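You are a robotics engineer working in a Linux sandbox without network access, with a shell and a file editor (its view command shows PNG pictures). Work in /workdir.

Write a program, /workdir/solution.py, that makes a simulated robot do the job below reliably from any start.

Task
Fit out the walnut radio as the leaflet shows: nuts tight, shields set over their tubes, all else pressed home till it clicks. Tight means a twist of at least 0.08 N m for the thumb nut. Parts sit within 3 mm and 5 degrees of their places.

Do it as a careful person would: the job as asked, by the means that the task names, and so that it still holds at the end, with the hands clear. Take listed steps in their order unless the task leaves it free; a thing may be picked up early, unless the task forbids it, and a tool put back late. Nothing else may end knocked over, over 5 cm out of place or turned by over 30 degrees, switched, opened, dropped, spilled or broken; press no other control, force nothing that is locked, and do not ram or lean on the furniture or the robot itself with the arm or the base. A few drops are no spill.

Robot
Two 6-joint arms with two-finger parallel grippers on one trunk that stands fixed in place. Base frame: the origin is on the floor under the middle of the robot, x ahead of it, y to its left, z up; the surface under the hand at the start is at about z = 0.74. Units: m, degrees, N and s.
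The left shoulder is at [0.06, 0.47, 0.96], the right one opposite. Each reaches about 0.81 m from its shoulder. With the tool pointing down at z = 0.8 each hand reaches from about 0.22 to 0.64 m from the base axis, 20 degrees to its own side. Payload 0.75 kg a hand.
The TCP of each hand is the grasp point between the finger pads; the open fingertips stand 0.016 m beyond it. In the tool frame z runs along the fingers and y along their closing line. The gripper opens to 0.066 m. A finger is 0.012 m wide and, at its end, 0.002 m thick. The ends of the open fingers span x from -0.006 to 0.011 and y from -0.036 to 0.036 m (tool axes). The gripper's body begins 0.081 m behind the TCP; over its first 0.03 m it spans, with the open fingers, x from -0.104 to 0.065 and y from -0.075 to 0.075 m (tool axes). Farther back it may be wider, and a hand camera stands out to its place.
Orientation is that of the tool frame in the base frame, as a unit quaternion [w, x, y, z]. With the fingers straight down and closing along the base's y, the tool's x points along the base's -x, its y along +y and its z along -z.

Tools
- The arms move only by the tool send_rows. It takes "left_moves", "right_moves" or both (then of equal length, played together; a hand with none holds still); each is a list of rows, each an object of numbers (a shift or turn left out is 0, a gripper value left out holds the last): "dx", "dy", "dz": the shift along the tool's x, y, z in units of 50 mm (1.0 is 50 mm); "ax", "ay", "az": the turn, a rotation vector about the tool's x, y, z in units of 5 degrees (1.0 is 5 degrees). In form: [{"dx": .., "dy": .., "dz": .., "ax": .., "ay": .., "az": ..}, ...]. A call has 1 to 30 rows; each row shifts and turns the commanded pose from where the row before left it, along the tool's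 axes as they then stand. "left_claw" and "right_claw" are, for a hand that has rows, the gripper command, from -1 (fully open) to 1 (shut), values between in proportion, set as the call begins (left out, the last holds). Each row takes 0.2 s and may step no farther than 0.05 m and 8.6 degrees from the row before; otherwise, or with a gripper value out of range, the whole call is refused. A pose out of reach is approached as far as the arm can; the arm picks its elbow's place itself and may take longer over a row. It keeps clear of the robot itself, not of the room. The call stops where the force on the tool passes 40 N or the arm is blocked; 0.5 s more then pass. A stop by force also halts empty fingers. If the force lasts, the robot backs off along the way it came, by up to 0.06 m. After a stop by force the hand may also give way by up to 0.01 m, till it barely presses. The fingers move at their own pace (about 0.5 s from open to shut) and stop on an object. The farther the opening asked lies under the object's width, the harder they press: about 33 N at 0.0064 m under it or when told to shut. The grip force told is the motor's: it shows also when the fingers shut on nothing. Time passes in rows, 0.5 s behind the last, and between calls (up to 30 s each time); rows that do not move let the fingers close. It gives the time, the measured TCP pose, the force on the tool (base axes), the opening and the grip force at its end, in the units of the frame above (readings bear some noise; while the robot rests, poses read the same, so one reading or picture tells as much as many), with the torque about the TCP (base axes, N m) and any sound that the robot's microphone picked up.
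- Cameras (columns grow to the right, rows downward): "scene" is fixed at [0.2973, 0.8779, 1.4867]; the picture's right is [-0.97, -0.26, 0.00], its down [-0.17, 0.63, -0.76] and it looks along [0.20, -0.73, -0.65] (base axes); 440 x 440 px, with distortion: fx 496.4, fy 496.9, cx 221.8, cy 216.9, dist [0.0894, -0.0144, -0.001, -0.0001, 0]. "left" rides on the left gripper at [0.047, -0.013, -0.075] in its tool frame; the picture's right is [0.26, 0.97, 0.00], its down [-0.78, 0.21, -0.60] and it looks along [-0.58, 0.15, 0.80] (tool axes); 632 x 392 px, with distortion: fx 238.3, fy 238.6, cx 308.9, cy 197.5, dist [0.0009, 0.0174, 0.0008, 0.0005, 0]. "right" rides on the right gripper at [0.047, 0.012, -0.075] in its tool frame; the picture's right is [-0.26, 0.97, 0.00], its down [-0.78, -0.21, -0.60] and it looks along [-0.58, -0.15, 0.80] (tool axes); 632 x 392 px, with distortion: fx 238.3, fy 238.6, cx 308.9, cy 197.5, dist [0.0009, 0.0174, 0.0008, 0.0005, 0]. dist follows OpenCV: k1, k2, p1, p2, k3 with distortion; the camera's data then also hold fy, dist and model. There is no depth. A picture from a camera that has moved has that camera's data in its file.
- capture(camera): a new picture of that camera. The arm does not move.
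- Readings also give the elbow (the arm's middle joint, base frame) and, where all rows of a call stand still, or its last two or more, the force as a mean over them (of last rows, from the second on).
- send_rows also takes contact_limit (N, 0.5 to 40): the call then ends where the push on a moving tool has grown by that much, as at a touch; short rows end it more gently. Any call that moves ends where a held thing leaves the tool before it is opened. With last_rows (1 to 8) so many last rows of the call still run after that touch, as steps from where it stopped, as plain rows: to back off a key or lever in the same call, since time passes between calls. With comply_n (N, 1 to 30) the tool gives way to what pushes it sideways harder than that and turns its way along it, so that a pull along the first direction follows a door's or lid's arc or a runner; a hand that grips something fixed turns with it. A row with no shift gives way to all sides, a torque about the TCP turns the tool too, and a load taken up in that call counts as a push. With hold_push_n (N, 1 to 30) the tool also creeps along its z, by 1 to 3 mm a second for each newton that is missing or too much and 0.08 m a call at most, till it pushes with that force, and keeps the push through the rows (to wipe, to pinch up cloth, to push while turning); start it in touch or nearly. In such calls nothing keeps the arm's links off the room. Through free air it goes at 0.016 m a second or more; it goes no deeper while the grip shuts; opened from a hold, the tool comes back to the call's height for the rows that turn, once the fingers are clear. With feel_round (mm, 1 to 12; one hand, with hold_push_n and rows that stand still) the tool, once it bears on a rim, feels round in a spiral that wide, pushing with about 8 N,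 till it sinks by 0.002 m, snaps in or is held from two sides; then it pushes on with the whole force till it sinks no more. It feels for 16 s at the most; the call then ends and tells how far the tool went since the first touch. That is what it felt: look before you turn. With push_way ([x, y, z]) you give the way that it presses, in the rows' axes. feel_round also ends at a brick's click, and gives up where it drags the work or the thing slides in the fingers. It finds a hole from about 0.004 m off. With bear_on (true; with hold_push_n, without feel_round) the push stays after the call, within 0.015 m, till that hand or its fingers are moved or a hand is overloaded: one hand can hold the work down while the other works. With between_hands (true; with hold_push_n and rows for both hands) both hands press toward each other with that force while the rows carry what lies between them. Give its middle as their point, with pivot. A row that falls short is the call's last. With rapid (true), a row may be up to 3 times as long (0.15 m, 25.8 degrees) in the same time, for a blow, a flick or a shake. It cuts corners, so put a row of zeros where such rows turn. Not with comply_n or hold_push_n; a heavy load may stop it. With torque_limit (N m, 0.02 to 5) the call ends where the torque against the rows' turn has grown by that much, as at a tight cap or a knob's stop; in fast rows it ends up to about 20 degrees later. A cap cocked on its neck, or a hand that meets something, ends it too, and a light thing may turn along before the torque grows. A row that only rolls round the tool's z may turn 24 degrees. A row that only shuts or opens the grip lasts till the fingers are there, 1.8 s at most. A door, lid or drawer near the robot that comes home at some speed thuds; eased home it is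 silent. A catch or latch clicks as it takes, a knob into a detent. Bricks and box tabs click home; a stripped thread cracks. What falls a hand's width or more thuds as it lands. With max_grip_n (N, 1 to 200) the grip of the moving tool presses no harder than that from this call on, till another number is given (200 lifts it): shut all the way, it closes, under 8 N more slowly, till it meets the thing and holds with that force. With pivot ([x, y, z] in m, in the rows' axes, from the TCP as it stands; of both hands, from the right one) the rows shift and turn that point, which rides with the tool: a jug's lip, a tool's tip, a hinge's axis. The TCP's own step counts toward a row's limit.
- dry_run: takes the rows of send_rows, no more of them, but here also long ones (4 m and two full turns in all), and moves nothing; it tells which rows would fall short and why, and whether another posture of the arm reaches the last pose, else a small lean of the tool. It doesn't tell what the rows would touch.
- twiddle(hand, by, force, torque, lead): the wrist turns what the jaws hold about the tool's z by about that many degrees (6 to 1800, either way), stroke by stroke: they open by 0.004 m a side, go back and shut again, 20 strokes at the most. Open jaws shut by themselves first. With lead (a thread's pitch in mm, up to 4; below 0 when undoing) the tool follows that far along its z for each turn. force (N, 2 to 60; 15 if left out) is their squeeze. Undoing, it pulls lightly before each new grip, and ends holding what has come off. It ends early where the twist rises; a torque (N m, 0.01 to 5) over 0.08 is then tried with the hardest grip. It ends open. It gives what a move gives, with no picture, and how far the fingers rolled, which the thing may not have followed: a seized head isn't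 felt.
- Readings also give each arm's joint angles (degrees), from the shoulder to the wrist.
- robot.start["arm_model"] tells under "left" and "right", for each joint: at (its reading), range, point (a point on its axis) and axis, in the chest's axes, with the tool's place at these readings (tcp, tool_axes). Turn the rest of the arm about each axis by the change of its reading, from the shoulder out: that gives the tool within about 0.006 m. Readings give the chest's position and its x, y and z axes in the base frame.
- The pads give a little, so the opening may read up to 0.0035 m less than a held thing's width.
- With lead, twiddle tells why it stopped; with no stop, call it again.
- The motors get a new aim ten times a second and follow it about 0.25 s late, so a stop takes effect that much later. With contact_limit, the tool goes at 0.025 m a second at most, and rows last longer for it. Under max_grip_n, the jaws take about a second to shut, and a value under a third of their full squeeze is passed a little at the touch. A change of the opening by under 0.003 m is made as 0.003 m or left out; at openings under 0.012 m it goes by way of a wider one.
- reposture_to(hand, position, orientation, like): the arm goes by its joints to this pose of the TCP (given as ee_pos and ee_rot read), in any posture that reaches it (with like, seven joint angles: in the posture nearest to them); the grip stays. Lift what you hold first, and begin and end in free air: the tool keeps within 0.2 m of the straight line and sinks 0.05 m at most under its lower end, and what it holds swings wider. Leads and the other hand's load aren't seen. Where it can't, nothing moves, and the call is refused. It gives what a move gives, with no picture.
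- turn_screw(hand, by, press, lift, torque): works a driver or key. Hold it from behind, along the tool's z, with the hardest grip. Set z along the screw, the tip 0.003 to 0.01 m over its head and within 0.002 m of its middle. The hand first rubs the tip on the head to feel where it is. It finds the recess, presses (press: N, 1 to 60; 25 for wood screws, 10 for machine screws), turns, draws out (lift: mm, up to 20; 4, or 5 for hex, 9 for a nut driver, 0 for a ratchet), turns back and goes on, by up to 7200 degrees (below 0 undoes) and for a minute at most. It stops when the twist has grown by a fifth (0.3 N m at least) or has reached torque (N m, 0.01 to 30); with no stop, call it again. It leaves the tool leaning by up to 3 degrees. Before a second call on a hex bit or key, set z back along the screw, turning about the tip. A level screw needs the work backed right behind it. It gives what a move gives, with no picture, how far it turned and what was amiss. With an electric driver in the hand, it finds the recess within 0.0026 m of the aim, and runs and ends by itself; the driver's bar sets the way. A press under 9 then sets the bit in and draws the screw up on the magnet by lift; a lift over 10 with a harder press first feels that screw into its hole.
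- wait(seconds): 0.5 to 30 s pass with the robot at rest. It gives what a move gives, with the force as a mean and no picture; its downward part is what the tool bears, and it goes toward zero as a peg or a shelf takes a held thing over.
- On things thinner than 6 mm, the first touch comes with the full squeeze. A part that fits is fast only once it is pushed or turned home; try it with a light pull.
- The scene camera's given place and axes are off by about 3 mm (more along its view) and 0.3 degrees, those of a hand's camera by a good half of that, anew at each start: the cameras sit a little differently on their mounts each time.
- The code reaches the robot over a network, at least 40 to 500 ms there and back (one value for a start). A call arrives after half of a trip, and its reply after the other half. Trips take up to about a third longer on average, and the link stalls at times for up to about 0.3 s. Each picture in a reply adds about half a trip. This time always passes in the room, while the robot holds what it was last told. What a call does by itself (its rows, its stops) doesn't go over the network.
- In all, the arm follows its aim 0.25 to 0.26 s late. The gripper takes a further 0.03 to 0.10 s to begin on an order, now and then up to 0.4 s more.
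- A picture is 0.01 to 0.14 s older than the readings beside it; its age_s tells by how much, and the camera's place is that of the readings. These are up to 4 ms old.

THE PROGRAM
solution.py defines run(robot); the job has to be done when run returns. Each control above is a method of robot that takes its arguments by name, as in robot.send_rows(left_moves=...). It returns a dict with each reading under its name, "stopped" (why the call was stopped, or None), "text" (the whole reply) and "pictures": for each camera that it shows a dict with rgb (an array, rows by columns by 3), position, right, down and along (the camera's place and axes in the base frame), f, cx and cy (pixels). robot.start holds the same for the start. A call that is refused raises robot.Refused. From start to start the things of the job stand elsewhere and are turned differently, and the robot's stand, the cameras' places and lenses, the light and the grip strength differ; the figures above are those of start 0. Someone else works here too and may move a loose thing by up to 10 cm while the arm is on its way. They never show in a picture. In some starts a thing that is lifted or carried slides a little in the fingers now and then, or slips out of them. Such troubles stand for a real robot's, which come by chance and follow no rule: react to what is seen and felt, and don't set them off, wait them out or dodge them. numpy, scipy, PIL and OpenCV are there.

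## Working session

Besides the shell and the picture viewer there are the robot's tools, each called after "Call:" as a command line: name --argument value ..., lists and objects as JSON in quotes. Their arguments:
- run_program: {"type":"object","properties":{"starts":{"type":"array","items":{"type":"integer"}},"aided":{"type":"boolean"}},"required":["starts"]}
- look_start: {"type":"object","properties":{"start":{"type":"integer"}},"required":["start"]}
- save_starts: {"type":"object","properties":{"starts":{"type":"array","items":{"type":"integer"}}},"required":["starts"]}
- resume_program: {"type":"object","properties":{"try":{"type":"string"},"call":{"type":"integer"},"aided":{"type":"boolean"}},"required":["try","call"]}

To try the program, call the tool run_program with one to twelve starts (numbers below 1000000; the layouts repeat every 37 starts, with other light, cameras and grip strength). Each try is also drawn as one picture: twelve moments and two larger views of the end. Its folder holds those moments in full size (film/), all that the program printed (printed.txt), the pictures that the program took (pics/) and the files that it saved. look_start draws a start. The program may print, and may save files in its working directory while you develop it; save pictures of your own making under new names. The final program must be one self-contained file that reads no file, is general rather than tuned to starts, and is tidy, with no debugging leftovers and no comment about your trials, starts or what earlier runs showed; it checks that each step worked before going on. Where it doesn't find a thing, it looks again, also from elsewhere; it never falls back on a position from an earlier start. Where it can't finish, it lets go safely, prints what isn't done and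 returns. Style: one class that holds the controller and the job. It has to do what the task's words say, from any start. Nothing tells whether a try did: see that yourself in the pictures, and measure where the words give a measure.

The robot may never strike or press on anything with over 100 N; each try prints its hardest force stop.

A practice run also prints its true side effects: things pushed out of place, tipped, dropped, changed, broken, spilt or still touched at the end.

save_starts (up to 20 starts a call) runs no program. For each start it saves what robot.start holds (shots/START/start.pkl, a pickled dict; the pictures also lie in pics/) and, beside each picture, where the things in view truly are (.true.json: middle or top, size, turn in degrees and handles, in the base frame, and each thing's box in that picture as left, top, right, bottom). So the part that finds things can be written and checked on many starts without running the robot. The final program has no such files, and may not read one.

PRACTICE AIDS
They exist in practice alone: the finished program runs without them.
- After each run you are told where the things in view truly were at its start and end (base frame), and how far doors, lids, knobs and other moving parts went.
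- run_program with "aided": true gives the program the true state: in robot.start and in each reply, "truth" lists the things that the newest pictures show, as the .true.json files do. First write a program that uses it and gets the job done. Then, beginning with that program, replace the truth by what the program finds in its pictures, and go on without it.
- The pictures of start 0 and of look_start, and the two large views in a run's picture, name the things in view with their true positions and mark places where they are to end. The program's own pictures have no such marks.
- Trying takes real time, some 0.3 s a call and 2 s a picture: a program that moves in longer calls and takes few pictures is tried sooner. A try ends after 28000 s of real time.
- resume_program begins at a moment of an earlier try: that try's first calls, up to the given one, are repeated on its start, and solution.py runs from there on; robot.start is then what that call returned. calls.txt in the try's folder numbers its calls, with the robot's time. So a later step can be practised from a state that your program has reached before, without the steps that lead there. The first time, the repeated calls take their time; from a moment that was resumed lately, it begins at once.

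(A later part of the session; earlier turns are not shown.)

```bash
cd /workdir; for r in 83 87; do echo == $r; grep -n "STEP 15" -A400 runs/044_start$r/log.txt | grep -E "STEP|>>|STROKE|TRUE|INSPECT|pushed" | cut -c1-150 | tail -42; done
```

```text
== 83
704: 777 STEP 15 driver (68, -125) t=1844
723- 798  pushed 0.1 [ 0.4 -0.8  6.7 -0.1 -0.2] F[ 2  3 -2] T0.02 w26.4 g33
724- 799  pushed 0.1 [ 0.4 -0.7  3.4 -0.3 -0.4] F[-3 -3 -2] T-0.01 w26.4 g33
726- 800  pushed 0.3 [ 0.6 -0.3  3.  -0.1  0. ] F[-5 -5 -1] T0.02 w26.4 g33
728- 802  pushed 8 [ 1.1  0.2  2.3 -0.1 -0.2] F[ 1  1 13] T-0.02 w26.4 g33
729- 803  pushed 14 [ 1.1  0.2  2.1 -0.1 -0.2] F[-3 -2 17] T-0.01 w26.4 g33
730- 804 >> heard: snap
731- 804  pushed 20 [ 1.2 -0.3  1.2 -0.1 -0.2] F[ 6  5 25] T-0.06 w26.4 g33
732- 805  pushed 3.0 [ 0.8 -0.6  1.7 -0.1 -0.1] F[-5 -5  4] T-0.08 w26.4 g33
733- 806  pushed 2 [ 0.8 -0.6  1.7 -0.1 -0.1] F[-2 -3  4] T-0.05 w26.4 g34
736- 809 INSPECT driver 1.9
737- 810 TRUE driver [-2.3  0.1  0. ] 29.0
738- 810 STEP 16 horn (68, -125) t=1898
752- 829  pushed 0.1 [ 1.2  0.1 43.6 -0.6 -0.1] F[2 2 3] T0.10 w19.6 g33
753- 830  pushed 0.1 [ 0.8 -3.  39.1 -0.2  0. ] F[-2  0  1] T-0.05 w19.6 g32
755- 831 >> heard: pop
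756- 831 ## >> 831 pop
757- 831  pushed 0.3 [ 1.1 -1.  32.  -0.2  0. ] F[-4 -3  4] T0.07 w19.6 g33
759- 833  pushed 2 [ 1.2 -0.4 31.7 -0.3 -0.6] F[-5 -2  4] T-0.05 w19.6 g33
760- 834 >> heard: snap
763- 837 STROKE 171.8985489628486 [ 45. -65.  65.]
768- 845  pushed 4 [ 1.   0.2 30.5  0.4 -0.7] F[-7 -3  6] T-0.17 w19.4 g33
769- 846  pushed 2 [ 1.   0.2 30.6  0.3 -0.7] F[-6 -2  6] T0.01 w19.4 g32
772- 850 STROKE 52.07195796726204 [40.  10.  62.1]
778- 859  pushed 4 [ 0.8 -0.6 31.5  0.  -0.3] F[-7 -4  3] T-0.14 w19.8 g33
779- 860  pushed 2 [ 0.9 -0.6 31.6 -0.  -0.2] F[-8 -4  2] T-0.11 w19.8 g33
782- 864 STROKE -1.8355537567602007 [45.  50.  48.2]
787- 872  pushed 4 [ 1.2  0.2 31.1 -0.1 -0.4] F[7 3 3] T0.11 w19.8 g34
788- 873  pushed 8 [ 1.8  0.8 30.8 -0.4 -0.7] F[ 1  0 12] T0.18 w19.8 g33
789- 874  pushed 14 [ 1.9  0.8 30.5 -0.3 -0.7] F[-3 -2 16] T0.03 w19.8 g33
790- 875  pushed 20 [ 1.8  1.1 28.7 -0.4 -0.8] F[ 0  0 22] T0.12 w19.6 g33
791- 876 >> heard: snap
792- 876  pushed 26 [ 1.5  0.7 27.2 -0.2 -0.9] F[ 7  3 32] T0.27 w19.6 g33
793- 877  pushed 3.0 [ 1.2  1.  27.9 -0.2 -1. ] F[ 0 -2  9] T0.04 w19.6 g33
794- 878  pushed 2 [ 1.1  1.  28.  -0.2 -0.9] F[-4 -3  7] T-0.05 w19.6 g33
799- 883 INSPECT horn 26.0
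== 87
595: 660 STEP 15 driver (68, -125) t=1550
619- 686  pushed 0.1 [ 1.6 -0.6  9.5 -0.4 -0.3] F[ 4  2 -2] T0.01 w27.4 g33
620- 687  pushed 0.1 [-0.7 -0.5  3.9 -0.2 -0.2] F[-5 -3 -2] T-0.03 w27.4 g33
622- 688  pushed 0.3 [ 0.2 -0.6  4.8 -0.2 -0.2] F[-9 -6 -1] T-0.02 w27.4 g33
623- 689  pushed 5 [-0.7 -0.4  2.3 -0.1  0.1] F[2 1 5] T0.04 w27.4 g33
625- 691  pushed 8 [-0.   0.2  1.6 -1.2 -0.8] F[ 0  0 10] T0.00 w27.4 g33
626- 692  pushed 14 [-0.2  0.   1.5 -1.2 -0.6] F[ 2  1 14] T-0.03 w27.4 g33
627- 693 >> heard: snap
628- 693  pushed 20 [ 0.2  0.3  0.7 -1.2 -0.6] F[ 1  0 18] T-0.08 w27.4 g33
629- 694  pushed 3.0 [ 0.4  0.9  0.5 -1.1 -0.7] F[-2 -1  3] T-0.04 w27.4 g33
630- 695  pushed 2 [-0.1  0.9  0.4 -1.  -0.6] F[1 0 2] T-0.02 w27.4 g32
633- 698 INSPECT driver 1.1
634- 699 STEP 16 horn (68, -125) t=1611
655- 724  pushed 0.1 [ 0.9  0.3 44.7 -0.4 -0.1] F[2 1 4] T-0.09 w19.9 g33
656- 725  pushed 0.1 [-2.1 -0.3 38.1  0.1 -0.1] F[-4 -3  0] T0.10 w19.8 g33
658- 726  pushed 0.3 [ 0.5  0.6 30.7  0.1 -0. ] F[-5 -5  2] T-0.09 w19.8 g33
660- 728  pushed 2 [ 0.3  0.7 30.5 -0.7 -0. ] F[-2 -1  3] T-0.05 w19.8 g33
663- 732 STROKE 229.24075303357998 [ 50. -50.  45.]
668- 740  pushed 4 [ 0.6  2.9 29.7 -1.2 -0.7] F[-6 -2  5] T-0.09 w19.5 g33
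669- 741  pushed 2 [ 0.5  3.  29.7 -1.2 -0.7] F[-7 -2  4] T-0.14 w19.5 g33
672- 745 STROKE 140.42790766220202 [ 50. -50.  45.]
683- 759 >> heard: pop
684- 759 ## >> 759 pop
685- 759  pushed 4 [-0.7 -0.8 29.1 -1.1  0.9] F[-7 -2  2] T-0.09 w20.0 g34
686- 760  pushed 2 [-0.7 -0.8 29.2 -1.4  1.1] F[-2  0  1] T0.05 w20.0 g33
687- 761 >> heard: snap
690- 764 STROKE 45.970838600812904 [50. -5. 41.]
695- 772  pushed 4 [-0.7  0.2 31.  -0.3 -0.3] F[-7 -2  6] T-0.16 w19.8 g33
696- 773  pushed 2 [-0.3  0.2 30.9 -0.4 -0.2] F[4 2 5] T0.11 w19.8 g33
699- 777 STROKE 1.188798552330172 [55.  40.  41.2]
704- 785  pushed 4 [-1.4 -0.6 30.8  0.1  0.2] F[-6 -2  4] T-0.11 w19.8 g33
705- 786  pushed 8 [-1.2 -0.4 30.7  0.1 -0. ] F[-5 -2 13] T0.04 w19.8 g33
706- 787  pushed 14 [-1.  -0.3 30.6  0.1  0. ] F[-7 -3 19] T-0.06 w19.8 g33
707- 788 >> heard: snap
708- 788  pushed 20 [-1.1 -0.4 29.9  0.1  0.1] F[ 3  0 23] T0.16 w19.8 g33
709- 789  pushed 3.0 [-1.1 -0.2 29.8  0.2 -0. ] F[-2 -1  8] T-0.11 w19.8 g33
710- 790  pushed 2 [-1.  -0.1 29.8  0.2 -0. ] F[-5 -2  6] T-0.18 w19.8 g33
715- 795 INSPECT horn 24.5
```

```bash
cd /workdir && grep -n "STEP 7" -A130 runs/044_start83/log.txt | grep -v dq | cut -d- -f2- | cut -c1-190 | head -75
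```

```text
333: 399 STEP 7 shield (68, 122) t=1075
 399 TAKE shield left [561. 277. 740.] cost 3.3 tilt 24 swing 0 rise 0
 400  anchor [ 0.7 -0.1  1.4] [ -1 -14 -32  -8   0  -1]
 402  v103 shield  w1.00 sc0.58 sh0.82 d[-0.9 -1.1  0.5] lean[0.  0.2]
 404  v104 shield  w1.15 sc0.64 sh0.90 d[-0.2 -0.1 -0.1] lean[0.  0.2]
 406  settled in 1 [ 0.5 -0.8  0.4]
 409  v105 shield HELD w1.16 sc0.63 sh0.89 d[ 0.4 -0.6 -0.3] lean[0.4 0.3] | w1.16 sc0.63 sh0.89 d[ 0.4 -0.6 -0.3] lean[0.4 0.3]
 411  v106 shield HELD w0.50 sc0.26 sh0.44 d[0.  0.1 0.1] lean[-0.4 -0.3] | w0.62 sc0.35 sh0.48 d[ 0.1  0.2 -6.7] lean[-0.4 -0.3]
 411  panel v106 True 0.84 n166 tool shift [-0.   0.1  0. ]
 413  v107 shield HELD w0.48 sc0.27 sh0.42 d[-0.1  0.   0.1] lean[ 0.1 -0.1] | w0.59 sc0.34 sh0.50 d[-0.2  0.1 -6.9] lean[ 0.1 -0. ]
 413  panel v107 True 0.83 n185 tool shift [-0.1  0.  -0. ]
 415  v108 shield HELD w0.46 sc0.25 sh0.42 d[-0.   0.   0.1] lean[-0.1  0.1] | w0.59 sc0.38 sh0.47 d[  1.9  -1.8 -11.4] lean[-1.8  1.9]
 415  panel v108 True 0.84 n211 tool shift [-0.  -0.1 -0. ]
 417  v109 shield HELD w0.46 sc0.25 sh0.39 d[-0.2  0.4 -0. ] lean[-0.4 -0.2] | w0.63 sc0.36 sh0.49 d[-0.6  0.9 -7.2] lean[-0.1 -0.6]
 417  panel v109 True 0.84 n243 tool shift [ 0.1 -0.2 -0. ]
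 420  settled in 3 [1.  1.1 3.3] [0.4 0.8 0.2] [-0.1  0.5  1.7]
 421  pushed 0.1 [ 1.2  0.6 14.6 -0.3  0.2] F[ 6 -2  5] T-0.08 w46.0 g33
 422  pushed 0.1 [ 1.3  0.6 14.7 -0.8  0.4] F[-3  3  5] T-0.05 w46.0 g33
 422 LOWER shield [0. 0.] False
 422 ## miss shield
 424  v110 shield HELD w0.44 sc0.26 sh0.36 d[-0.3  0.4  0.1] lean[ 0.1 -0.2] | w0.62 sc0.36 sh0.45 d[-0.7  0.9 -6.3] lean[ 0.3 -0.5]
 424  panel v110 True 0.81 n247 tool shift [-0.  -0.1  0. ]
 426  settled in 2 [0.4 0.7 0.4] [0.2 0.5 0.4]
 427  pushed 0.1 [ 1.1  0.8 15.  -0.3  0.2] F[3 0 5] T-0.04 w46.0 g33
 428  pushed 0.1 [ 1.5  0.7 14.9 -0.8  0.3] F[-9  6  7] T0.02 w46.0 g33
 428 LOWER shield [0. 0.] False
 428 ## miss shield
 430  v111 shield HELD w0.47 sc0.26 sh0.38 d[-0.3  0.4 -0. ] lean[ 0.1 -0.1] | w0.64 sc0.37 sh0.47 d[-0.9  1.  -6.9] lean[ 0.6 -0.7]
 430  panel v111 True 0.83 n247 tool shift [-0. -0.  0.]
 433  settled in 3 [ 2.   0.3 -0.2] [ 1.1  0.2 -2.4] [ 0.6 -0.1 -1.3]
 434  pushed 0.1 [-0.   0.6 14.9 -0.2  0.1] F[ 8 -3  3] T-0.11 w46.0 g33
 435  pushed 0.1 [-0.6  0.9 15.  -0.5  0.2] F[-6  4  4] T0.02 w46.0 g33
 435 LOWER shield [-1.2  0. ] False
 435 ## miss shield
 437  v112 shield HELD w0.46 sc0.26 sh0.36 d[-0.2  0.2  0. ] lean[ 0.1 -0.2] | w0.66 sc0.38 sh0.48 d[-0.8  0.9 -7.5] lean[ 0.9 -0.9]
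 437  panel v112 True 0.82 n244 tool shift [ 0. -0. -0.]
 443  settled in 6 [-0.6  1.4  0.3] [-0.7  1.5 -1.5] [-0.8  1.4 -0.8] [-0.7  1.7 -1.7] [-0.6  1.5  0.4] [-0.3  1.   0.1]
 444  pushed 0.1 [ 1.7  0.1 15.5 -0.5  0.3] F[1 2 6] T-0.07 w46.0 g33
 445  pushed 0.1 [ 1.8  0.  15.4 -0.6  0.3] F[-13   8   6] T0.08 w46.0 g33
 445 LOWER shield [1.2 0. ] False
 445 ## miss shield
 447  v113 shield HELD w0.40 sc0.26 sh0.26 d[-0.3  0.6  0. ] lean[-0.2 -0.3] | w0.63 sc0.36 sh0.45 d[-1.6  2.3 -6.9] lean[ 1.1 -1.8]
 447  panel v113 True 0.83 n242 tool shift [-0.  -0.1 -0. ]
 452  settled in 5 [ 0.7 -0.9 -1.6] [ 0.9 -0.6  0.6] [ 0.1 -1.  -0.2] [ 0.3 -0.9 -0.1] [ 0.6 -0.7  0.1]
 453  pushed 0.1 [ 1.2  0.3 15.4 -0.4  0.3] F[ 6 -3  4] T-0.02 w46.0 g33
 454  pushed 0.1 [ 1.6  0.2 15.4 -0.8  0.3] F[-7  4  3] T0.07 w46.0 g33
 454 LOWER shield [0. 1.] False
 454 ## miss shield
 456  v114 shield HELD w0.40 sc0.26 sh0.27 d[-0.3  0.6  0.1] lean[-0.4  0.1] | w0.65 sc0.37 sh0.48 d[-1.6  2.3 -7.4] lean[ 1.3 -1.6]
 456  panel v114 True 0.84 n237 tool shift [-0. -0.  0.]
 462  settled in 6 [1.8 1.  0.1] [0.7 0.8 0.6] [0.8 0.8 1. ] [1.3 1.1 1. ] [1.7 0.8 0.3] [0.7 0.7 0.3]
 463  pushed 0.1 [ 0.6  0.2 15.5 -0.3 -0.1] F[6 0 2] T-0.07 w46.0 g33
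 464  pushed 0.1 [ 0.3 -0.4 15.3 -0.5  0.3] F[-9  7  6] T0.05 w46.0 g33
 464 LOWER shield [ 0. -1.] False
 464 ## miss shield
 466 ## TROUBLE 466 shield: it won't go into its place
 467  anchor [ 0.5  0.6 -0.7] [0 0 0 0 0 0]
 467 ## set down shield
 469  v115 shield HELD w0.38 sc0.24 sh0.32 d[ 0.2  0.3 -0. ] lean[-0.2  0. ] | w0.52 sc0.33 sh0.36 d[  3.3  -2.3 -10.5] lean[-2.3  2.1]
 471  pushed 0.5 [-215.3 -280.9  -45.7   -1.5    2. ] F[-3  5 16] T0.02 w46.0 g33
 472  pushed 2 [-215.5 -280.9  -45.7   -1.4    1.9] F[-2  0  9] T0.01 w46.0 g33
 476  panel v116 True 0.89 n468 tool shift [-0.4  0.2 -0. ]
 501  search red coil 0.55(0.636,0.466)
 501  search shield 0.44(0.327,-0.077) 0.23(0.375,-0.062) 0.19(0.279,-0.086) 0.15(0.294,-0.113) 0.14(0.348,-0.113) 0.12(0.756,0.433)
 501  search green coil 0.41(0.372,0.466)
 501  search dial 0.41(0.492,-0.281) 0.32(0.369,-0.176) 0.14(0.750,0.085) 0.14(0.717,0.097) 0.14(0.705,0.022) 0.13(0.744,0.247)
 501  search yellow coil 0.46(0.483,0.478)
 501  search knob 0.45(0.516,-0.209) 0.40(0.492,-0.155)
 501  search horn 0.32(0.729,-0.212)
 501  search driver 0.29(0.615,-0.176) 0.17(0.378,0.472) 0.16(0.348,-0.113) 0.16(0.735,0.328) 0.15(0.477,-0.275) 0.15(0.501,-0.209)
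 501 ## survey v117-128 17 48s
 502 LEAFLET (array([696.1, 189.6]), np.float64(-4.0))
 502 TAKE shield left [327. -77. 740.] cost 3.2 tilt 24 swing 0 rise 0
 504  anchor [-0.2  0.   0. ] [ 4  9  3 -2 24 -7]
 506  v129 shield  w1.21 sc0.68 sh0.91 d[-0.6  0.4  0. ] lean[-0. -0.]
```

```bash
cd /workdir && cat t30.py dv.py; python3 t30.py 044_start83 105,106,109,114 shield; grep -n "STEP 3 " -A140 runs/044_start86/log.txt | grep -v dq | cut -d- -f2- | grep -E "HELD|LOWER|STEP|TAKE|pushed" | cut -c1-190 | head -50
```

```text
from dv import *
import sys
run=sys.argv[1]; ks=[int(k) for k in sys.argv[2].split(',')]; name=sys.argv[3] if len(sys.argv)>3 else 'horn'
ims=[]
for k in ks:
    f,v=loadv(run,k)
    cam=f.camera(v); sets=[]
    for p in f.parts:
        if p.name==name:
            F=inverse(cam)@(f.tool_at(v.hand,v.joints)@p.held if p is f.load else p.frame)
            e=outline_of(p.kind.shape,inverse(F)[:3,3]); sets.append((pixels(v,carry(F,e[:,:3])),(0,255,0)))
    im=show(v,sets,s=1.3); cv2.putText(im,str(k),(5,20),0,.7,(0,255,255),2); ims.append(im)
    R=[x for x in v.truth if name in x['name']]
    for x in R: print(k,x['name'],x['centre'],x['yaw'],x.get('foot_top_z'),{a:b for a,b in x.items() if a not in('name','centre','yaw','foot_top_z','box','size')})
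sheet(ims,2)
from core import *
import pickle,glob,json,time
np.set_printoptions(precision=4,suppress=True,linewidth=200)
def fitter(n):
    return RadioFitter(Record(start=pickle.load(open(f'shots/{n}/start.pkl','rb'))))
def show(view,sets,s=2,gamma=.7,crop=None):
    im=cv2.resize(((np.clip(view.image,0,255)/255.)**gamma*255).astype('uint8'),None,fx=s,fy=s,interpolation=cv2.INTER_CUBIC)
    for uv,col in sets:
        for u in uv:
            if np.abs(u).max()<2000: cv2.circle(im,tuple(np.round(((u+.5)*s-.5)*16).astype(int)),12,col,-1,cv2.LINE_AA,4)
    if crop is not None:
        c,r=crop; im=cv2.getRectSubPix(im,(int(2*r*s),int(2*r*s)),(float(c[0]*s),float(c[1]*s)))
    return np.ascontiguousarray(im[::-1,::-1,::-1])
def sheet(ims,cols,name='v/a.png'):
    h=max(i.shape[0] for i in ims); w=max(i.shape[1] for i in ims); M=np.zeros((h*((len(ims)+cols-1)//cols),w*cols,3),'uint8')
    for k,i in enumerate(ims): M[k//cols*h:k//cols*h+i.shape[0],k%cols*w:k%cols*w+i.shape[1]]=i
    cv2.imwrite(name,M)
def loadv(run,k,f=None,final=False):
    n=int(run.split('start')[-1]); d=pickle.load(open(f'runs/{run}/v{k:03d}.pkl','rb'))
    if 'jpg' in d['shot']: d['shot']['rgb']=cv2.imdecode(d['shot']['jpg'],1)
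    f=f or fitter(n if n<20 else 0); f.belief=pickle.load(open(f'runs/{run}/log.pkl','rb'))['belief'] if final else d['belief']; f.doubt=d['doubt']; f.parts=[Record(name=n,kind=KINDS[n],frame=F,held=H,seat=None) for n,F,H in d.get('ps',[])]; f.load=next((p for p in f.parts if p.held is not None),None); f.hand=d['hand']
    v=f.view_of(d['hand'],d['shot'],d['opening']); v.truth=d['truth']; v.k=k; v.opening=d['opening']; return f,v
def ortho(f,v,z,x=(.25,.85),y=(-.55,.65),res=.001):
    X,Y=np.meshgrid(np.arange(x[1],x[0],-res),np.arange(y[1],y[0],-res),indexing='ij')
    P=carry(inverse(f.camera(v)),np.stack([X,Y,0*X+z],-1)); im=sample(v.image,pixels(v,P)); im[~in_sight(v,P,v.fingers)]*=.3
    im=np.ascontiguousarray(np.clip(im,0,255).astype('uint8')[...,::-1])
    for a in np.arange(np.ceil(x[0]*10)/10,x[1],.1): r=int((x[1]-a)/res); cv2.line(im,(0,r),(9999,r),(255,200,0),1); cv2.putText(im,'%.1f'%a,(2,r-2),0,.4,(255,255,0))
    for a in np.arange(np.ceil(y[0]*10)/10,y[1],.1): r=int((y[1]-a)/res); cv2.line(im,(r,0),(r,9999),(255,200,0),1); cv2.putText(im,'%.1f'%a,(r+2,12),0,.4,(255,255,0))
    return im
def plot(series,name='v/a.png',W=640,H=400,cols=3):
    ims=[]
    for title,sets in series:
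        im=np.full((H,W,3),255,'uint8'); A=np.vstack([np.c_[s[0],s[1]] for s in sets]); lo,hi=A.min(0),A.max(0)+1e-9
        tr=lambda P:np.round(np.c_[45+(P[:,0]-lo[0])/(hi[0]-lo[0])*(W-55),H-25-(P[:,1]-lo[1])/(hi[1]-lo[1])*(H-45)]).astype(int)
        for k in range(6):
            v=lo+(hi-lo)*k/5; p=tr(v[None])[0]; cv2.line(im,(p[0],20),(p[0],H-25),(220,)*3); cv2.line(im,(45,p[1]),(W-10,p[1]),(220,)*3)
            cv2.putText(im,'%.3g'%v[0],(p[0]-15,H-8),0,.4,(0,0,0)); cv2.putText(im,'%.3g'%v[1],(2,p[1]+4),0,.4,(0,0,0))
        for s,c in zip(sets,[(200,0,0),(0,0,200),(0,150,0),(0,150,200),(150,0,150),(0,0,0)]*3):
            P=tr(np.c_[s[0],s[1]])
            if len(s)>2: cv2.polylines(im,[P.astype('int32')],False,c,1,cv2.LINE_AA)
            for p in P: cv2.circle(im,tuple(map(int,p)),2,c,-1)
        cv2.putText(im,title,(50,14),0,.5,(0,0,0)); ims.append(im)
    sheet(ims,cols,name)
105 tube shield [0.559, 0.275, 0.824] -96.0 [0.774, 0.874] {'tilt': 0}
105 tube shield [0.574, 0.108, 0.85] -142.0 [0.8, 0.9] {'tilt': 0}
106 tube shield [0.582, 0.167, 0.958] -137.0 [0.908, 1.008] {'tilt': 1}
106 tube shield [0.574, 0.108, 0.85] -142.0 [0.8, 0.9] {'tilt': 0}
109 tube shield [0.583, 0.169, 0.861] -137.0 [0.81, 0.911] {'tilt': 1}
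109 tube shield [0.574, 0.108, 0.85] -142.0 [0.8, 0.9] {'tilt': 0}
114 tube shield [0.583, 0.169, 0.856] -137.0 [0.805, 0.907] {'tilt': 2}
114 tube shield [0.574, 0.108, 0.85] -142.0 [0.8, 0.9] {'tilt': 0}
 422 TAKE tube left [456. 295. 746.] cost 4.4 tilt 36 swing 45 rise 0
 432  v95 tube HELD w1.07 sc0.68 sh0.75 d[-0.  -0.7  0.7] lean[-1.2 -0.3] | w1.06 sc0.68 sh0.75 d[ 0.  -0.7  0.8] lean[-1.2 -0.3]
 434  v96 tube HELD w0.90 sc0.58 sh0.61 d[-0.1 -0.  -0.1] lean[0.  0.2] | w0.90 sc0.57 sh0.63 d[-0.2 -0.  -0.1] lean[0.1 0.3]
 436  v97 tube HELD w0.82 sc0.55 sh0.54 d[-0.   0.1  0.1] lean[0.1 0. ] | w0.82 sc0.55 sh0.55 d[-0.   0.1  0. ] lean[ 0.1 -0. ]
 438  v98 tube HELD w0.81 sc0.54 sh0.51 d[-0.1  0.1  0. ] lean[0.  0.2] | w0.81 sc0.54 sh0.53 d[-0.2  0.1  0. ] lean[0.1 0.2]
 440  pushed 0.1 [-1.1  0.3  8.   0.2 -0.1] F[12 -9 -1] T0.04 w34.2 g33
 440 LOWER tube [0. 0.] True
 441  pushed 0.3 [-0.4  0.1  2.3 -0.1 -0.1] F[ 0 -1  3] T-0.01 w34.2 g34
 442  v99 tube HELD w0.65 sc0.43 sh0.42 d[ 0.2 -0.3 -0.6] lean[-0.1  0.1] | w0.72 sc0.48 sh0.54 d[ 1.6 -1.1 -1. ] lean[-0.6  0.2]
 443  pushed 8 [ 0.5 -0.9 -0.1 -0.3  0.1] F[ 5 -3 14] T0.00 w34.2 g33
 444  pushed 14 [ 0.6 -0.1 -0.9 -0.5  0. ] F[ 5 -2 17] T-0.05 w34.2 g33
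 445  pushed 3.0 [ 0.1 -0.1 -0.6 -0.3  0.1] F[-5  3  5] T-0.06 w34.2 g33
 446  pushed 2 [ 0.1 -0.2 -0.6 -0.3  0.1] F[-2  2  3] T0.01 w34.2 g33
 450 STEP 4 tube (68, 60) t=1310
 450 TAKE tube left [447. 364. 746.] cost 3.9 tilt 28 swing 45 rise 0
 460  v104 tube HELD w1.23 sc0.73 sh0.87 d[ 0.9 -1.2  1.3] lean[-1.2 -0.1] | w1.23 sc0.73 sh0.87 d[ 0.9 -1.2  1.3] lean[-1.3 -0.2]
 462  v105 tube HELD w0.83 sc0.54 sh0.58 d[ 0.1 -0.  -0.5] lean[ 0.1 -0.1] | w0.87 sc0.56 sh0.60 d[ 0.4 -0.1 -1. ] lean[ 0.4 -0.1]
 464  v106 tube HELD w0.84 sc0.53 sh0.63 d[ 0.2 -0.  -0.5] lean[0.  0.1] | w0.87 sc0.54 sh0.63 d[ 0.3 -0.1 -0.8] lean[ 0.3 -0. ]
 466  v107 tube HELD w0.94 sc0.60 sh0.69 d[ 0.1 -0.  -0.3] lean[-0.   0.1] | w0.96 sc0.60 sh0.69 d[ 0.2  0.  -0.6] lean[ 0.1 -0. ]
 471  pushed 0.1 [ 0.5  0.1 13.3 -0.5  0. ] F[ 9 -6  0] T-0.05 w34.5 g33
 472  pushed 0.1 [-0.8  0.9 13.7 -0.4  0.2] F[-8  5  0] T-0.02 w34.5 g33
 472 LOWER tube [0. 0.] False
 474  v108 tube HELD w0.80 sc0.53 sh0.56 d[ 0.3 -0.2  0.2] lean[-0.6  0.4] | w0.86 sc0.54 sh0.67 d[ 0.8 -0.6  0.4] lean[-1.2  0.8]
 478  pushed 0.1 [-0.4 -0.1 11.1 -0.1  0.2] F[ 9 -7  0] T0.00 w34.5 g33
 478 LOWER tube [0. 0.] True
 479  pushed 0.3 [-0.  -0.   3.4 -0.   0.1] F[0 0 2] T0.00 w34.5 g33
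 480  v109 tube HELD w0.73 sc0.49 sh0.51 d[ 0.2 -0.4  0.4] lean[0.1 0.3] | w0.86 sc0.54 sh0.62 d[ 1.1 -1.1  1. ] lean[-1.7  1.4]
 481  pushed 8 [ 0.   0.2  0.4 -0.2 -0.1] F[ 1  0 11] T-0.01 w34.5 g33
 482  pushed 14 [ 0.1  0.2  0.1 -0.   0.1] F[-4  2 16] T-0.04 w34.5 g33
 483  pushed 20 [ 0.6 -0.3 -0.7 -0.1  0.2] F[-4  4 20] T0.00 w34.5 g33
 484  pushed 3.0 [ 0.8 -0.8 -0.3 -0.2  0.2] F[ 6 -4  7] T0.04 w34.5 g33
 485  pushed 2 [ 1.  -1.2 -0.6 -0.5  0.2] F[ 1 -1  3] T0.05 w34.5 g33
 489 STEP 5 tube (68, 122) t=1380
 489 TAKE tube left [378. 352. 746.] cost 3.3 tilt 16 swing 30 rise 0
 499  v114 tube HELD w0.91 sc0.59 sh0.65 d[ 0.1 -0.8  0. ] lean[-0.9  0.3] | w0.91 sc0.59 sh0.66 d[ 0.  -0.8  0. ] lean[-0.9  0.3]
 501  v115 tube HELD w0.93 sc0.63 sh0.59 d[-0.5 -0.2  0.6] lean[0.  0.2] | w1.01 sc0.66 sh0.64 d[-0.9 -0.4  1.4] lean[-0.4  0.9]
 503  v116 tube HELD w0.92 sc0.58 sh0.59 d[-0.2 -0.1  0.2] lean[-0.3  0.6] | w0.96 sc0.60 sh0.64 d[ 0.3 -0.4 -1.4] lean[-0.2  0.8]
 505  v117 tube HELD w0.81 sc0.52 sh0.55 d[-0.2  0.2  0.5] lean[ 0.2 -0.2] | w0.85 sc0.56 sh0.65 d[ 0.4 -0.5 -2. ] lean[0.6 0.3]
 508  pushed 0.1 [-0.7  0.1  7.4  0.   0. ] F[11 -5  0] T0.03 w34.2 g34
 508 LOWER tube [0. 0.] True
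 509  pushed 0.3 [-0.8 -0.   1.4 -0.1  0.1] F[-6  3  2] T-0.01 w34.2 g33
 510  v118 tube HELD w0.81 sc0.51 sh0.56 d[ 0.5 -0.3 -0.2] lean[-0.3  0.2] | w0.90 sc0.56 sh0.65 d[ 1.2 -0.8  0.2] lean[-1.4  1. ]
 511  pushed 8 [ 0.8 -0.8  0.6 -0.6  0.4] F[ 6 -4 15] T-0.08 w34.2 g33
 512  pushed 14 [ 1.  -0.9  0.5 -0.8  0.2] F[-5  3 15] T0.02 w34.2 g32
 513  pushed 20 [ 1.2 -0.7 -0.4 -0.8  0.2] F[-2  1 18] T0.02 w34.2 g33
 514  pushed 3.0 [ 1.  -0.9 -0.1 -0.7  0.3] F[ 6 -3 10] T0.07 w34.2 g33
 515  pushed 2 [ 0.9 -0.7 -0.  -0.8  0.2] F[-6  1  3] T0.02 w34.2 g33
 519 STEP 6 shield (68, 60) t=1432
 519 TAKE shield left [657. 277. 740.] cost 3.7 tilt 32 swing 15 rise 0
 529  v123 shield HELD w1.07 sc0.61 sh0.89 d[ 0.6 -0.1 -0.3] lean[0.8 0.2] | w1.06 sc0.61 sh0.88 d[ 0.6 -0.1 -0.3] lean[0.8 0.2]
```

View /workdir/v/a.png

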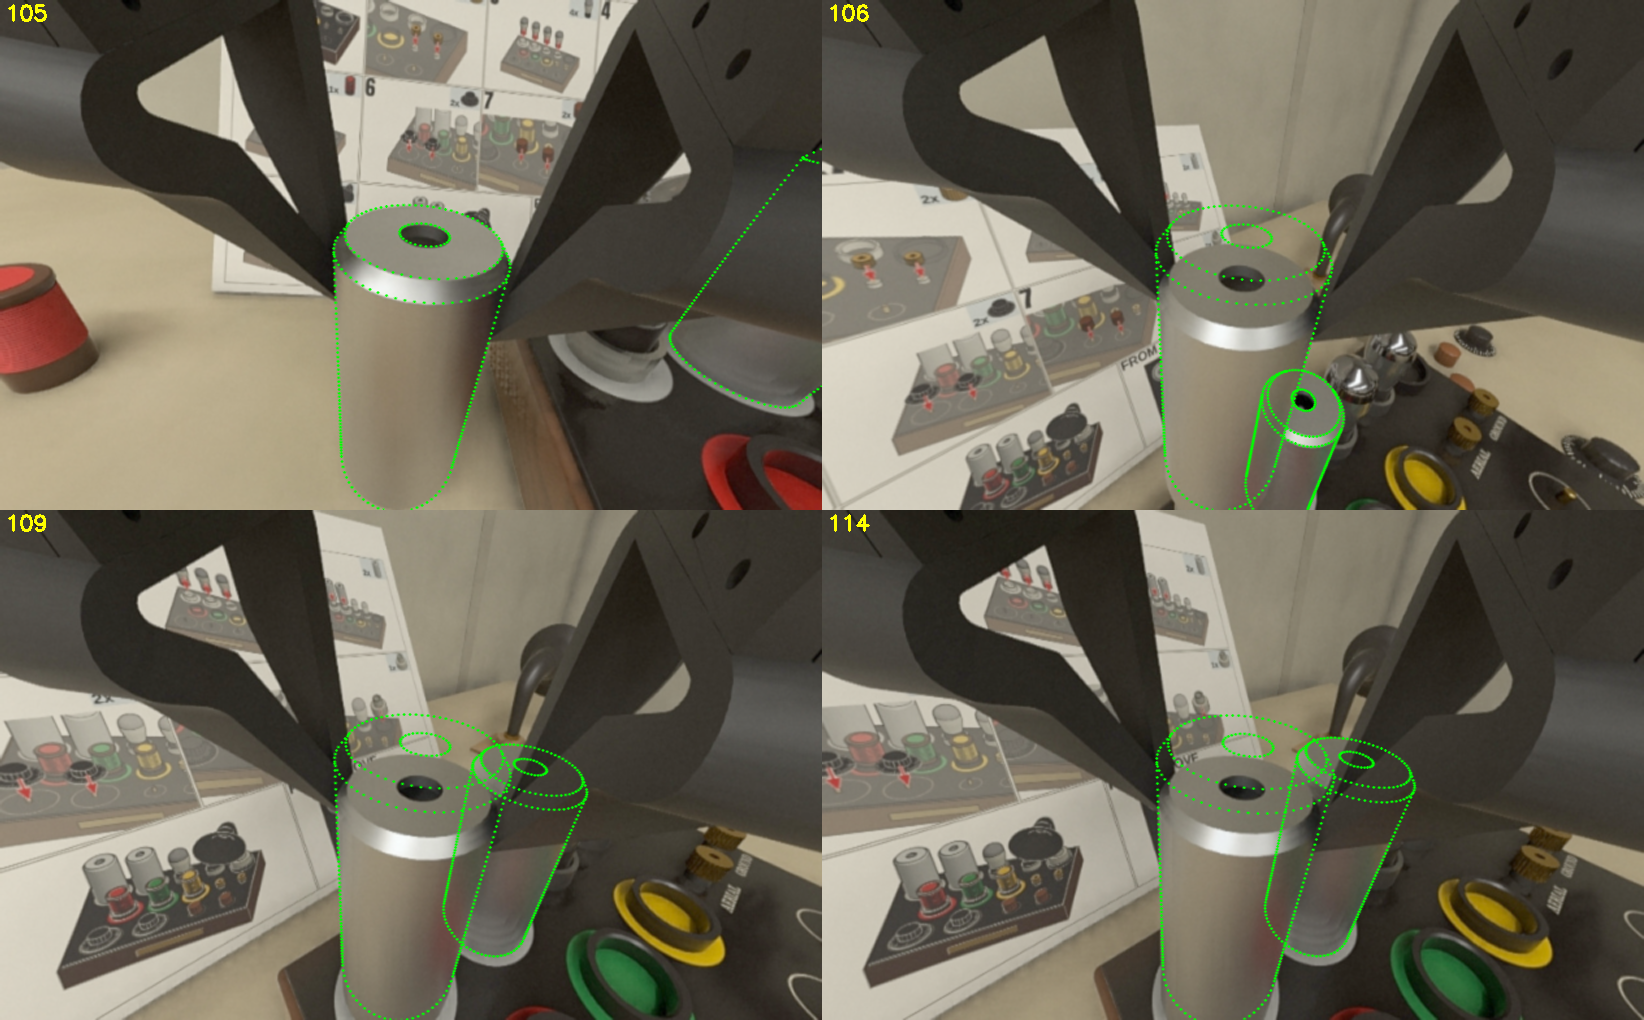

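```bash
cd /workdir && grep -n "STEP 2 " -A100 runs/044_start86/log.txt | grep -v dq | cut -d- -f2- | grep -E "HELD|LOWER|STEP|TAKE|pushed" | cut -c1-190 | head -36; echo;  grep -n "STEP 16 " -A200 runs/044_start90/log.txt | grep -v dq | cut -d- -f2- | grep -E "HELD|LOWER|STEP|TAKE|pushed|panel" | cut -c1-190 | head -70
```

```text
 273 TAKE tube left [390. 280. 746.] cost 5.6 tilt 48 swing 45 rise 0
 284  v61 tube HELD w0.89 sc0.59 sh0.56 d[-0.4 -1.2  1. ] lean[-1.1  1. ] | w1.05 sc0.66 sh0.68 d[-2.2 -2.3  3.4] lean[-2.2  0.7]
 287  v62 tube HELD w0.92 sc0.61 sh0.61 d[ 0.2  0.  -0. ] lean[ 0.2 -0.3] | w0.93 sc0.61 sh0.59 d[ 0.3  0.1 -0.1] lean[ 0.2 -0.6]
 289  v63 tube HELD w0.95 sc0.59 sh0.64 d[-0.1  0.1 -0. ] lean[ 0.2 -0.1] | w0.94 sc0.60 sh0.66 d[-0.4  0.2 -0. ] lean[ 0.4 -0.2]
 291  v64 tube HELD w0.94 sc0.59 sh0.63 d[-0.1 -0.   0. ] lean[-0. -0.] | w0.94 sc0.59 sh0.62 d[-0.2  0.   0. ] lean[ 0. -0.]
 298  pushed 0.1 [ 0.1 -1.  14.6 -0.3  0.4] F[ 10 -10   1] T0.04 w33.6 g33
 299  pushed 0.1 [-1.   0.5 14.9 -0.3  0.1] F[-10   8   2] T0.00 w33.6 g33
 299 LOWER tube [0. 0.] False
 301  v65 tube HELD w0.85 sc0.58 sh0.52 d[0.  0.2 0.2] lean[ 0.1 -0. ] | w0.93 sc0.61 sh0.60 d[-1.   1.1  0.1] lean[ 1.  -0.9]
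 306  pushed 0.1 [ 0.1 -0.4 14.3 -0.2  0.3] F[ 13 -11   1] T0.00 w33.6 g33
 307  pushed 0.1 [ 0.   1.6 15.3 -0.4  0.1] F[-9  8  1] T0.02 w33.6 g32
 307 LOWER tube [0. 0.] False
 309  v66 tube HELD w0.93 sc0.59 sh0.62 d[-0.1  0.1  0. ] lean[0.  0.1] | w0.93 sc0.60 sh0.62 d[-0.5  0.4  0. ] lean[ 0.2 -0.1]
 314  pushed 0.1 [-0.5  0.6 15.2 -0.3  0.3] F[10 -9  1] T0.03 w33.6 g32
 315  pushed 0.1 [-0.3  0.7 15.  -0.7  0.3] F[-3  3  3] T0.03 w33.6 g33
 315 LOWER tube [-1.2  0. ] False
 317  v67 tube HELD w0.90 sc0.60 sh0.57 d[0.  0.3 0.2] lean[ 0.  -0.1] | w0.96 sc0.62 sh0.59 d[-0.6  1.   0.1] lean[ 0.5 -0.8]
 325  pushed 0.1 [ 0.5 -0.5 14.7 -0.1 -0. ] F[10 -9  0] T-0.03 w33.6 g33
 326  pushed 0.1 [ 0.5  0.6 15.4 -0.4  0.2] F[-4  3  0] T-0.05 w33.6 g32
 326 LOWER tube [1.2 0. ] False
 328  v68 tube HELD w0.87 sc0.55 sh0.63 d[-0.2  0.1  0. ] lean[-0.1  0.2] | w0.89 sc0.56 sh0.62 d[-2.   1.7 -0.1] lean[ 0.8 -0.7]
 335  pushed 0.1 [ 1.2 -0.1 15.3 -0.3  0.3] F[ 9 -8  0] T0.00 w33.3 g33
 336  pushed 0.1 [ 0.  -0.4 15.2 -0.5  0.5] F[-7  7  2] T-0.05 w33.3 g33
 336 LOWER tube [0. 1.] False
 338  v69 tube HELD w0.86 sc0.56 sh0.56 d[-0.1  0.2  0.1] lean[-0.   0.3] | w0.92 sc0.58 sh0.64 d[-2.1  2.  -0.1] lean[ 0.9 -0.8]
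 346  pushed 0.1 [-0.2 -1.  15.1 -0.4  0.4] F[10 -8  1] T-0.01 w33.3 g33
 347  pushed 0.1 [-0.3 -0.2 15.1 -0.5  0.3] F[-8  8  2] T-0.02 w33.3 g32
 347 LOWER tube [ 0. -1.] False
 352  v70 tube HELD w0.97 sc0.65 sh0.62 d[-0.2  0.4  0.1] lean[-0.1 -0.1] | w1.08 sc0.70 sh0.82 d[-1.5  1.3  0.1] lean[ 0.6 -0.9]
 354  pushed 0.5 [-213.2  -80.1  -61.4   -0.     0.1] F[-4  8  4] T0.12 w33.3 g33
 355  pushed 2 [-213.2  -80.4  -61.5   -0.     0.1] F[-3  6  4] T0.03 w33.3 g33

 729 TAKE horn right [ 699. -206.  746.] cost 9.8 tilt 56 swing -35 rise 0
 741  v189 horn HELD w0.86 sc0.58 sh0.56 d[ 0.3 -0.4  0.1] lean[ 0.9 -1.3] yaw -52.9 | w0.86 sc0.58 sh0.56 d[ 0.5 -0.4  0. ] lean[ 0.8 -1.2] yaw -52.9
 743  v190 horn HELD w0.82 sc0.54 sh0.56 d[ 0.  0. -0.] lean[ 0.1 -0.1] yaw -23.6 | w0.84 sc0.57 sh0.55 d[ 0.4  0.1 -0.1] lean[ 0.1 -0. ] yaw -21.7
 745  v191 horn HELD w0.82 sc0.53 sh0.59 d[-0.1 -0.  -0. ] lean[ 0.1 -0.1] yaw -24.0 | w0.83 sc0.54 sh0.60 d[-0.2 -0.   0. ] lean[ 0.1 -0.1] yaw -23.8
 747  v192 horn HELD w0.79 sc0.52 sh0.56 d[ 0.  0. -0.] lean[-0.1 -0.2] yaw -24.0 | w0.82 sc0.55 sh0.57 d[ 0.6  0.1 -0.1] lean[-0.5 -0.3] yaw -23.3
 747  panel v192 False 0.00 n0 tool shift [0. 0. 0.]
 751  pushed 0.1 [ 0.4  0.3 45.4 -0.4 -0.1] F[2 2 3] T-0.16 w19.4 g33
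 752  pushed 0.1 [-0.3 -0.1 44.5 -0.4 -0.6] F[-3 -4  3] T0.11 w19.4 g33
 752 LOWER horn [0. 0.] False
 754  v193 horn HELD w0.60 sc0.43 sh0.38 d[-0.1  0.  -0.1] lean[-0.5  0.1] yaw -23.8 | w0.79 sc0.53 sh0.54 d[3.1 0.6 0.1] lean[-4.  -0.8] yaw -23.3
 754  panel v193 False 0.00 n0 tool shift [0. 0. 0.]
 756  pushed 0.1 [ 0.9  0.5 45.4 -0.4 -0.5] F[9 9 1] T-0.08 w19.4 g33
 757  pushed 0.1 [-0.1 -0.8 44.9 -0.4 -0.5] F[-1 -2  3] T0.10 w19.4 g33
 757 LOWER horn [0. 0.] False
 759  v194 horn HELD w0.70 sc0.48 sh0.46 d[-0.1  0.   0. ] lean[-0.3 -0. ] yaw -23.2 | w0.82 sc0.52 sh0.62 d[2.1 0.6 0. ] lean[-2.9 -0.8] yaw -21.6
 759  panel v194 False 0.58 n15 tool shift [0. 0. 0.]
 764  pushed 0.1 [-0.1  0.4 46.  -0.5 -0.3] F[8 9 0] T-0.07 w19.4 g34
 765  pushed 0.1 [-0.9  1.2 45.7 -0.7 -0.8] F[-4 -4  4] T0.05 w19.4 g33
 765 LOWER horn [-1.2  0. ] False
 767  v195 horn HELD w0.57 sc0.42 sh0.29 d[-0.1 -0.2 -0.3] lean[-0.1 -0.4] yaw -21.8 | w0.73 sc0.50 sh0.51 d[-1.8 -0.4  0.2] lean[2.7 0.2] yaw -22.4
 767  panel v195 False 0.52 n11 tool shift [0. 0. 0.]
 774  pushed 0.1 [ 0.4  0.8 45.7 -0.3 -0.3] F[10 11 -1] T-0.04 w19.4 g33
 775  pushed 0.1 [-0.4  1.8 45.7 -0.1 -0.5] F[-3 -4  2] T0.08 w19.4 g33
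 775 LOWER horn [1.2 0. ] False
 777  v196 horn HELD w0.49 sc0.39 sh0.21 d[-0.1 -0.2  0.3] lean[0.7 0.2] yaw -22.1 | w0.78 sc0.53 sh0.52 d[-5.8 -1.2  1. ] lean[7.6 1.8] yaw -21.8
 777  panel v196 False 0.48 n15 tool shift [0. 0. 0.]
 779  pushed 0.1 [-0.1  1.2 46.7 -0.5 -0.1] F[3 4 1] T-0.11 w19.4 g33
 780  pushed 0.1 [-1.8  2.3 46.7 -0.3 -0.7] F[-4 -4  1] T-0.04 w19.4 g33
 780 LOWER horn [0. 1.] False
 782  v197 horn HELD w0.76 sc0.53 sh0.43 d[ 0.2 -0.2  0. ] lean[0.9 0.1] yaw -21.5 | w0.81 sc0.53 sh0.53 d[ 0.1 -0.3 -0.1] lean[1.8 0.4] yaw -20.5
 782  panel v197 False 0.00 n0 tool shift [0. 0. 0.]
 784  pushed 0.1 [ 1.   0.  46.4 -0.6 -0.3] F[0 0 3] T0.02 w19.4 g33
 785  pushed 0.1 [ 0.3 -0.7 46.6 -0.6 -0.4] F[ 0 -1  1] T-0.09 w19.4 g33
 785 LOWER horn [ 0. -1.] False
 790  v198 horn HELD w0.69 sc0.52 sh0.35 d[-0.  -0.   0.2] lean[1.3 0. ] yaw -21.4 | w0.87 sc0.56 sh0.57 d[-3.  -0.6  0.3] lean[3.7 0.6] yaw -21.9
 792  v199 horn HELD w0.86 sc0.56 sh0.55 d[ 0.  0. -0.] lean[ 0.2 -0.6] yaw -21.7 | w0.87 sc0.56 sh0.57 d[-0.1  0.  -0. ] lean[ 0.2 -0.6] yaw -20.9
 794  v200 horn HELD w0.84 sc0.55 sh0.54 d[ 0.1 -0.  -0. ] lean[ 0.1 -0.2] yaw -21.3 | w0.84 sc0.56 sh0.57 d[ 0.9  0.1 -0.1] lean[-0.3 -0.2] yaw -20.9
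 794  panel v200 False 0.00 n0 tool shift [0. 0. 0.]
 797  pushed 0.1 [-0.1  2.1 47.  -0.5 -0.6] F[2 3 5] T-0.16 w19.4 g33
 798  pushed 0.1 [ 0.3  1.9 46.6 -0.5 -1. ] F[-4 -2  5] T-0.02 w19.4 g33
 798 LOWER horn [0. 1.] False
 800  v201 horn HELD w0.80 sc0.55 sh0.51 d[ 0.2 -0.1  0.2] lean[1.1 0.1] yaw -21.6 | w0.87 sc0.55 sh0.61 d[-2.6 -0.6  0.2] lean[2.9 0.6] yaw -21.2
 800  panel v201 False 0.00 n0 tool shift [0. 0. 0.]
 805  pushed 0.1 [ 1.3 -0.2 46.9 -0.8 -0.3] F[1 1 3] T-0.12 w19.4 g33
 806  pushed 0.1 [ 0.5 -1.3 47.1 -0.4 -0.3] F[-5 -5  4] T-0.11 w19.4 g32
 806 LOWER horn [ 0. -1.] False
 808  v202 horn HELD w0.76 sc0.56 sh0.41 d[-0.  -0.3  0.2] lean[1.1 0.7] yaw -21.6 | w0.85 sc0.58 sh0.54 d[-2.5 -0.7  0.2] lean[2.9 1.3] yaw -21.3
 808  panel v202 False 0.00 n0 tool shift [0. 0. 0.]
 812  pushed 0.1 [-2.  -1.  47.3 -0.5 -0.1] F[1 1 4] T0.14 w19.4 g33
 813  pushed 0.1 [-2.9 -1.5 47.4 -0.7 -0.2] F[-2 -1  4] T-0.08 w19.4 g33
 813 LOWER horn [-2.2  0.5] False
 815  v203 horn HELD w0.81 sc0.57 sh0.46 d[-0.2 -0.1  0.1] lean[ 0.5 -0. ] yaw -20.8 | w0.84 sc0.56 sh0.59 d[-1.6 -0.3  0.1] lean[ 1.2 -0.1] yaw -20.6
 815  panel v203 False 0.00 n0 tool shift [0. 0. 0.]
 821  pushed 0.1 [ 3.1  1.3 44.8 -0.6 -0.3] F[1 0 3] T0.04 w19.4 g33
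 822  pushed 0.1 [ 0.8 -0.1 36.8  0.2 -0. ] F[-3 -5  1] T0.14 w19.4 g33
 822 LOWER horn [ 2.2 -0.5] True
 823  pushed 0.3 [ 0.9 -0.2 33.1  0.1  0.1] F[1 0 3] T0.07 w19.4 g33
 824  pushed 5 [ 1.3 -0.1 31.6 -0.3 -0.1] F[5 4 6] T-0.15 w19.4 g33
 825  v204 horn HELD w0.70 sc0.46 sh0.52 d[-0.   0.2 -0.4] lean[-0.4 -0.3] yaw -20.9 | w0.81 sc0.50 sh0.57 d[ 0.8  0.4 -0.1] lean[-2.4 -0.7] yaw -21.4
 826  pushed 2 [ 1.3  0.1 30.7 -0.2 -0.1] F[0 0 5] T-0.11 w19.4 g33
 830  panel v205 True 0.80 n137 tool shift [-0.3  0.2  0.1]
 838  pushed 4 [ 0.7  1.5 28.5 -1.  -0. ] F[-10  -4   7] T-0.20 w19.7 g33
 839  pushed 2 [ 0.8  1.6 28.6 -1.  -0. ] F[-7 -3  6] T-0.13 w19.7 g33
 843  panel v208 True 0.79 n124 tool shift [-0.3 -0.   0. ]
 853  pushed 4 [-0.3  1.2 29.3 -0.5  0.1] F[-8 -4  7] T-0.16 w19.7 g33
 854  pushed 2 [-0.3  1.3 29.4 -0.7  0.1] F[-5 -2  5] T-0.10 w19.7 g33
 858  panel v211 True 0.80 n127 tool shift [-0.1  0.1  0.1]
 868  pushed 4 [-0.2  0.2 29.6 -0.7  0.4] F[-4 -2  6] T-0.14 w19.7 g33
 869  pushed 2 [-0.2  0.3 29.5 -0.7  0.5] F[-6 -2  4] T-0.11 w19.7 g33
 873  panel v214 True 0.79 n118 tool shift [-0.  0.  0.]
```

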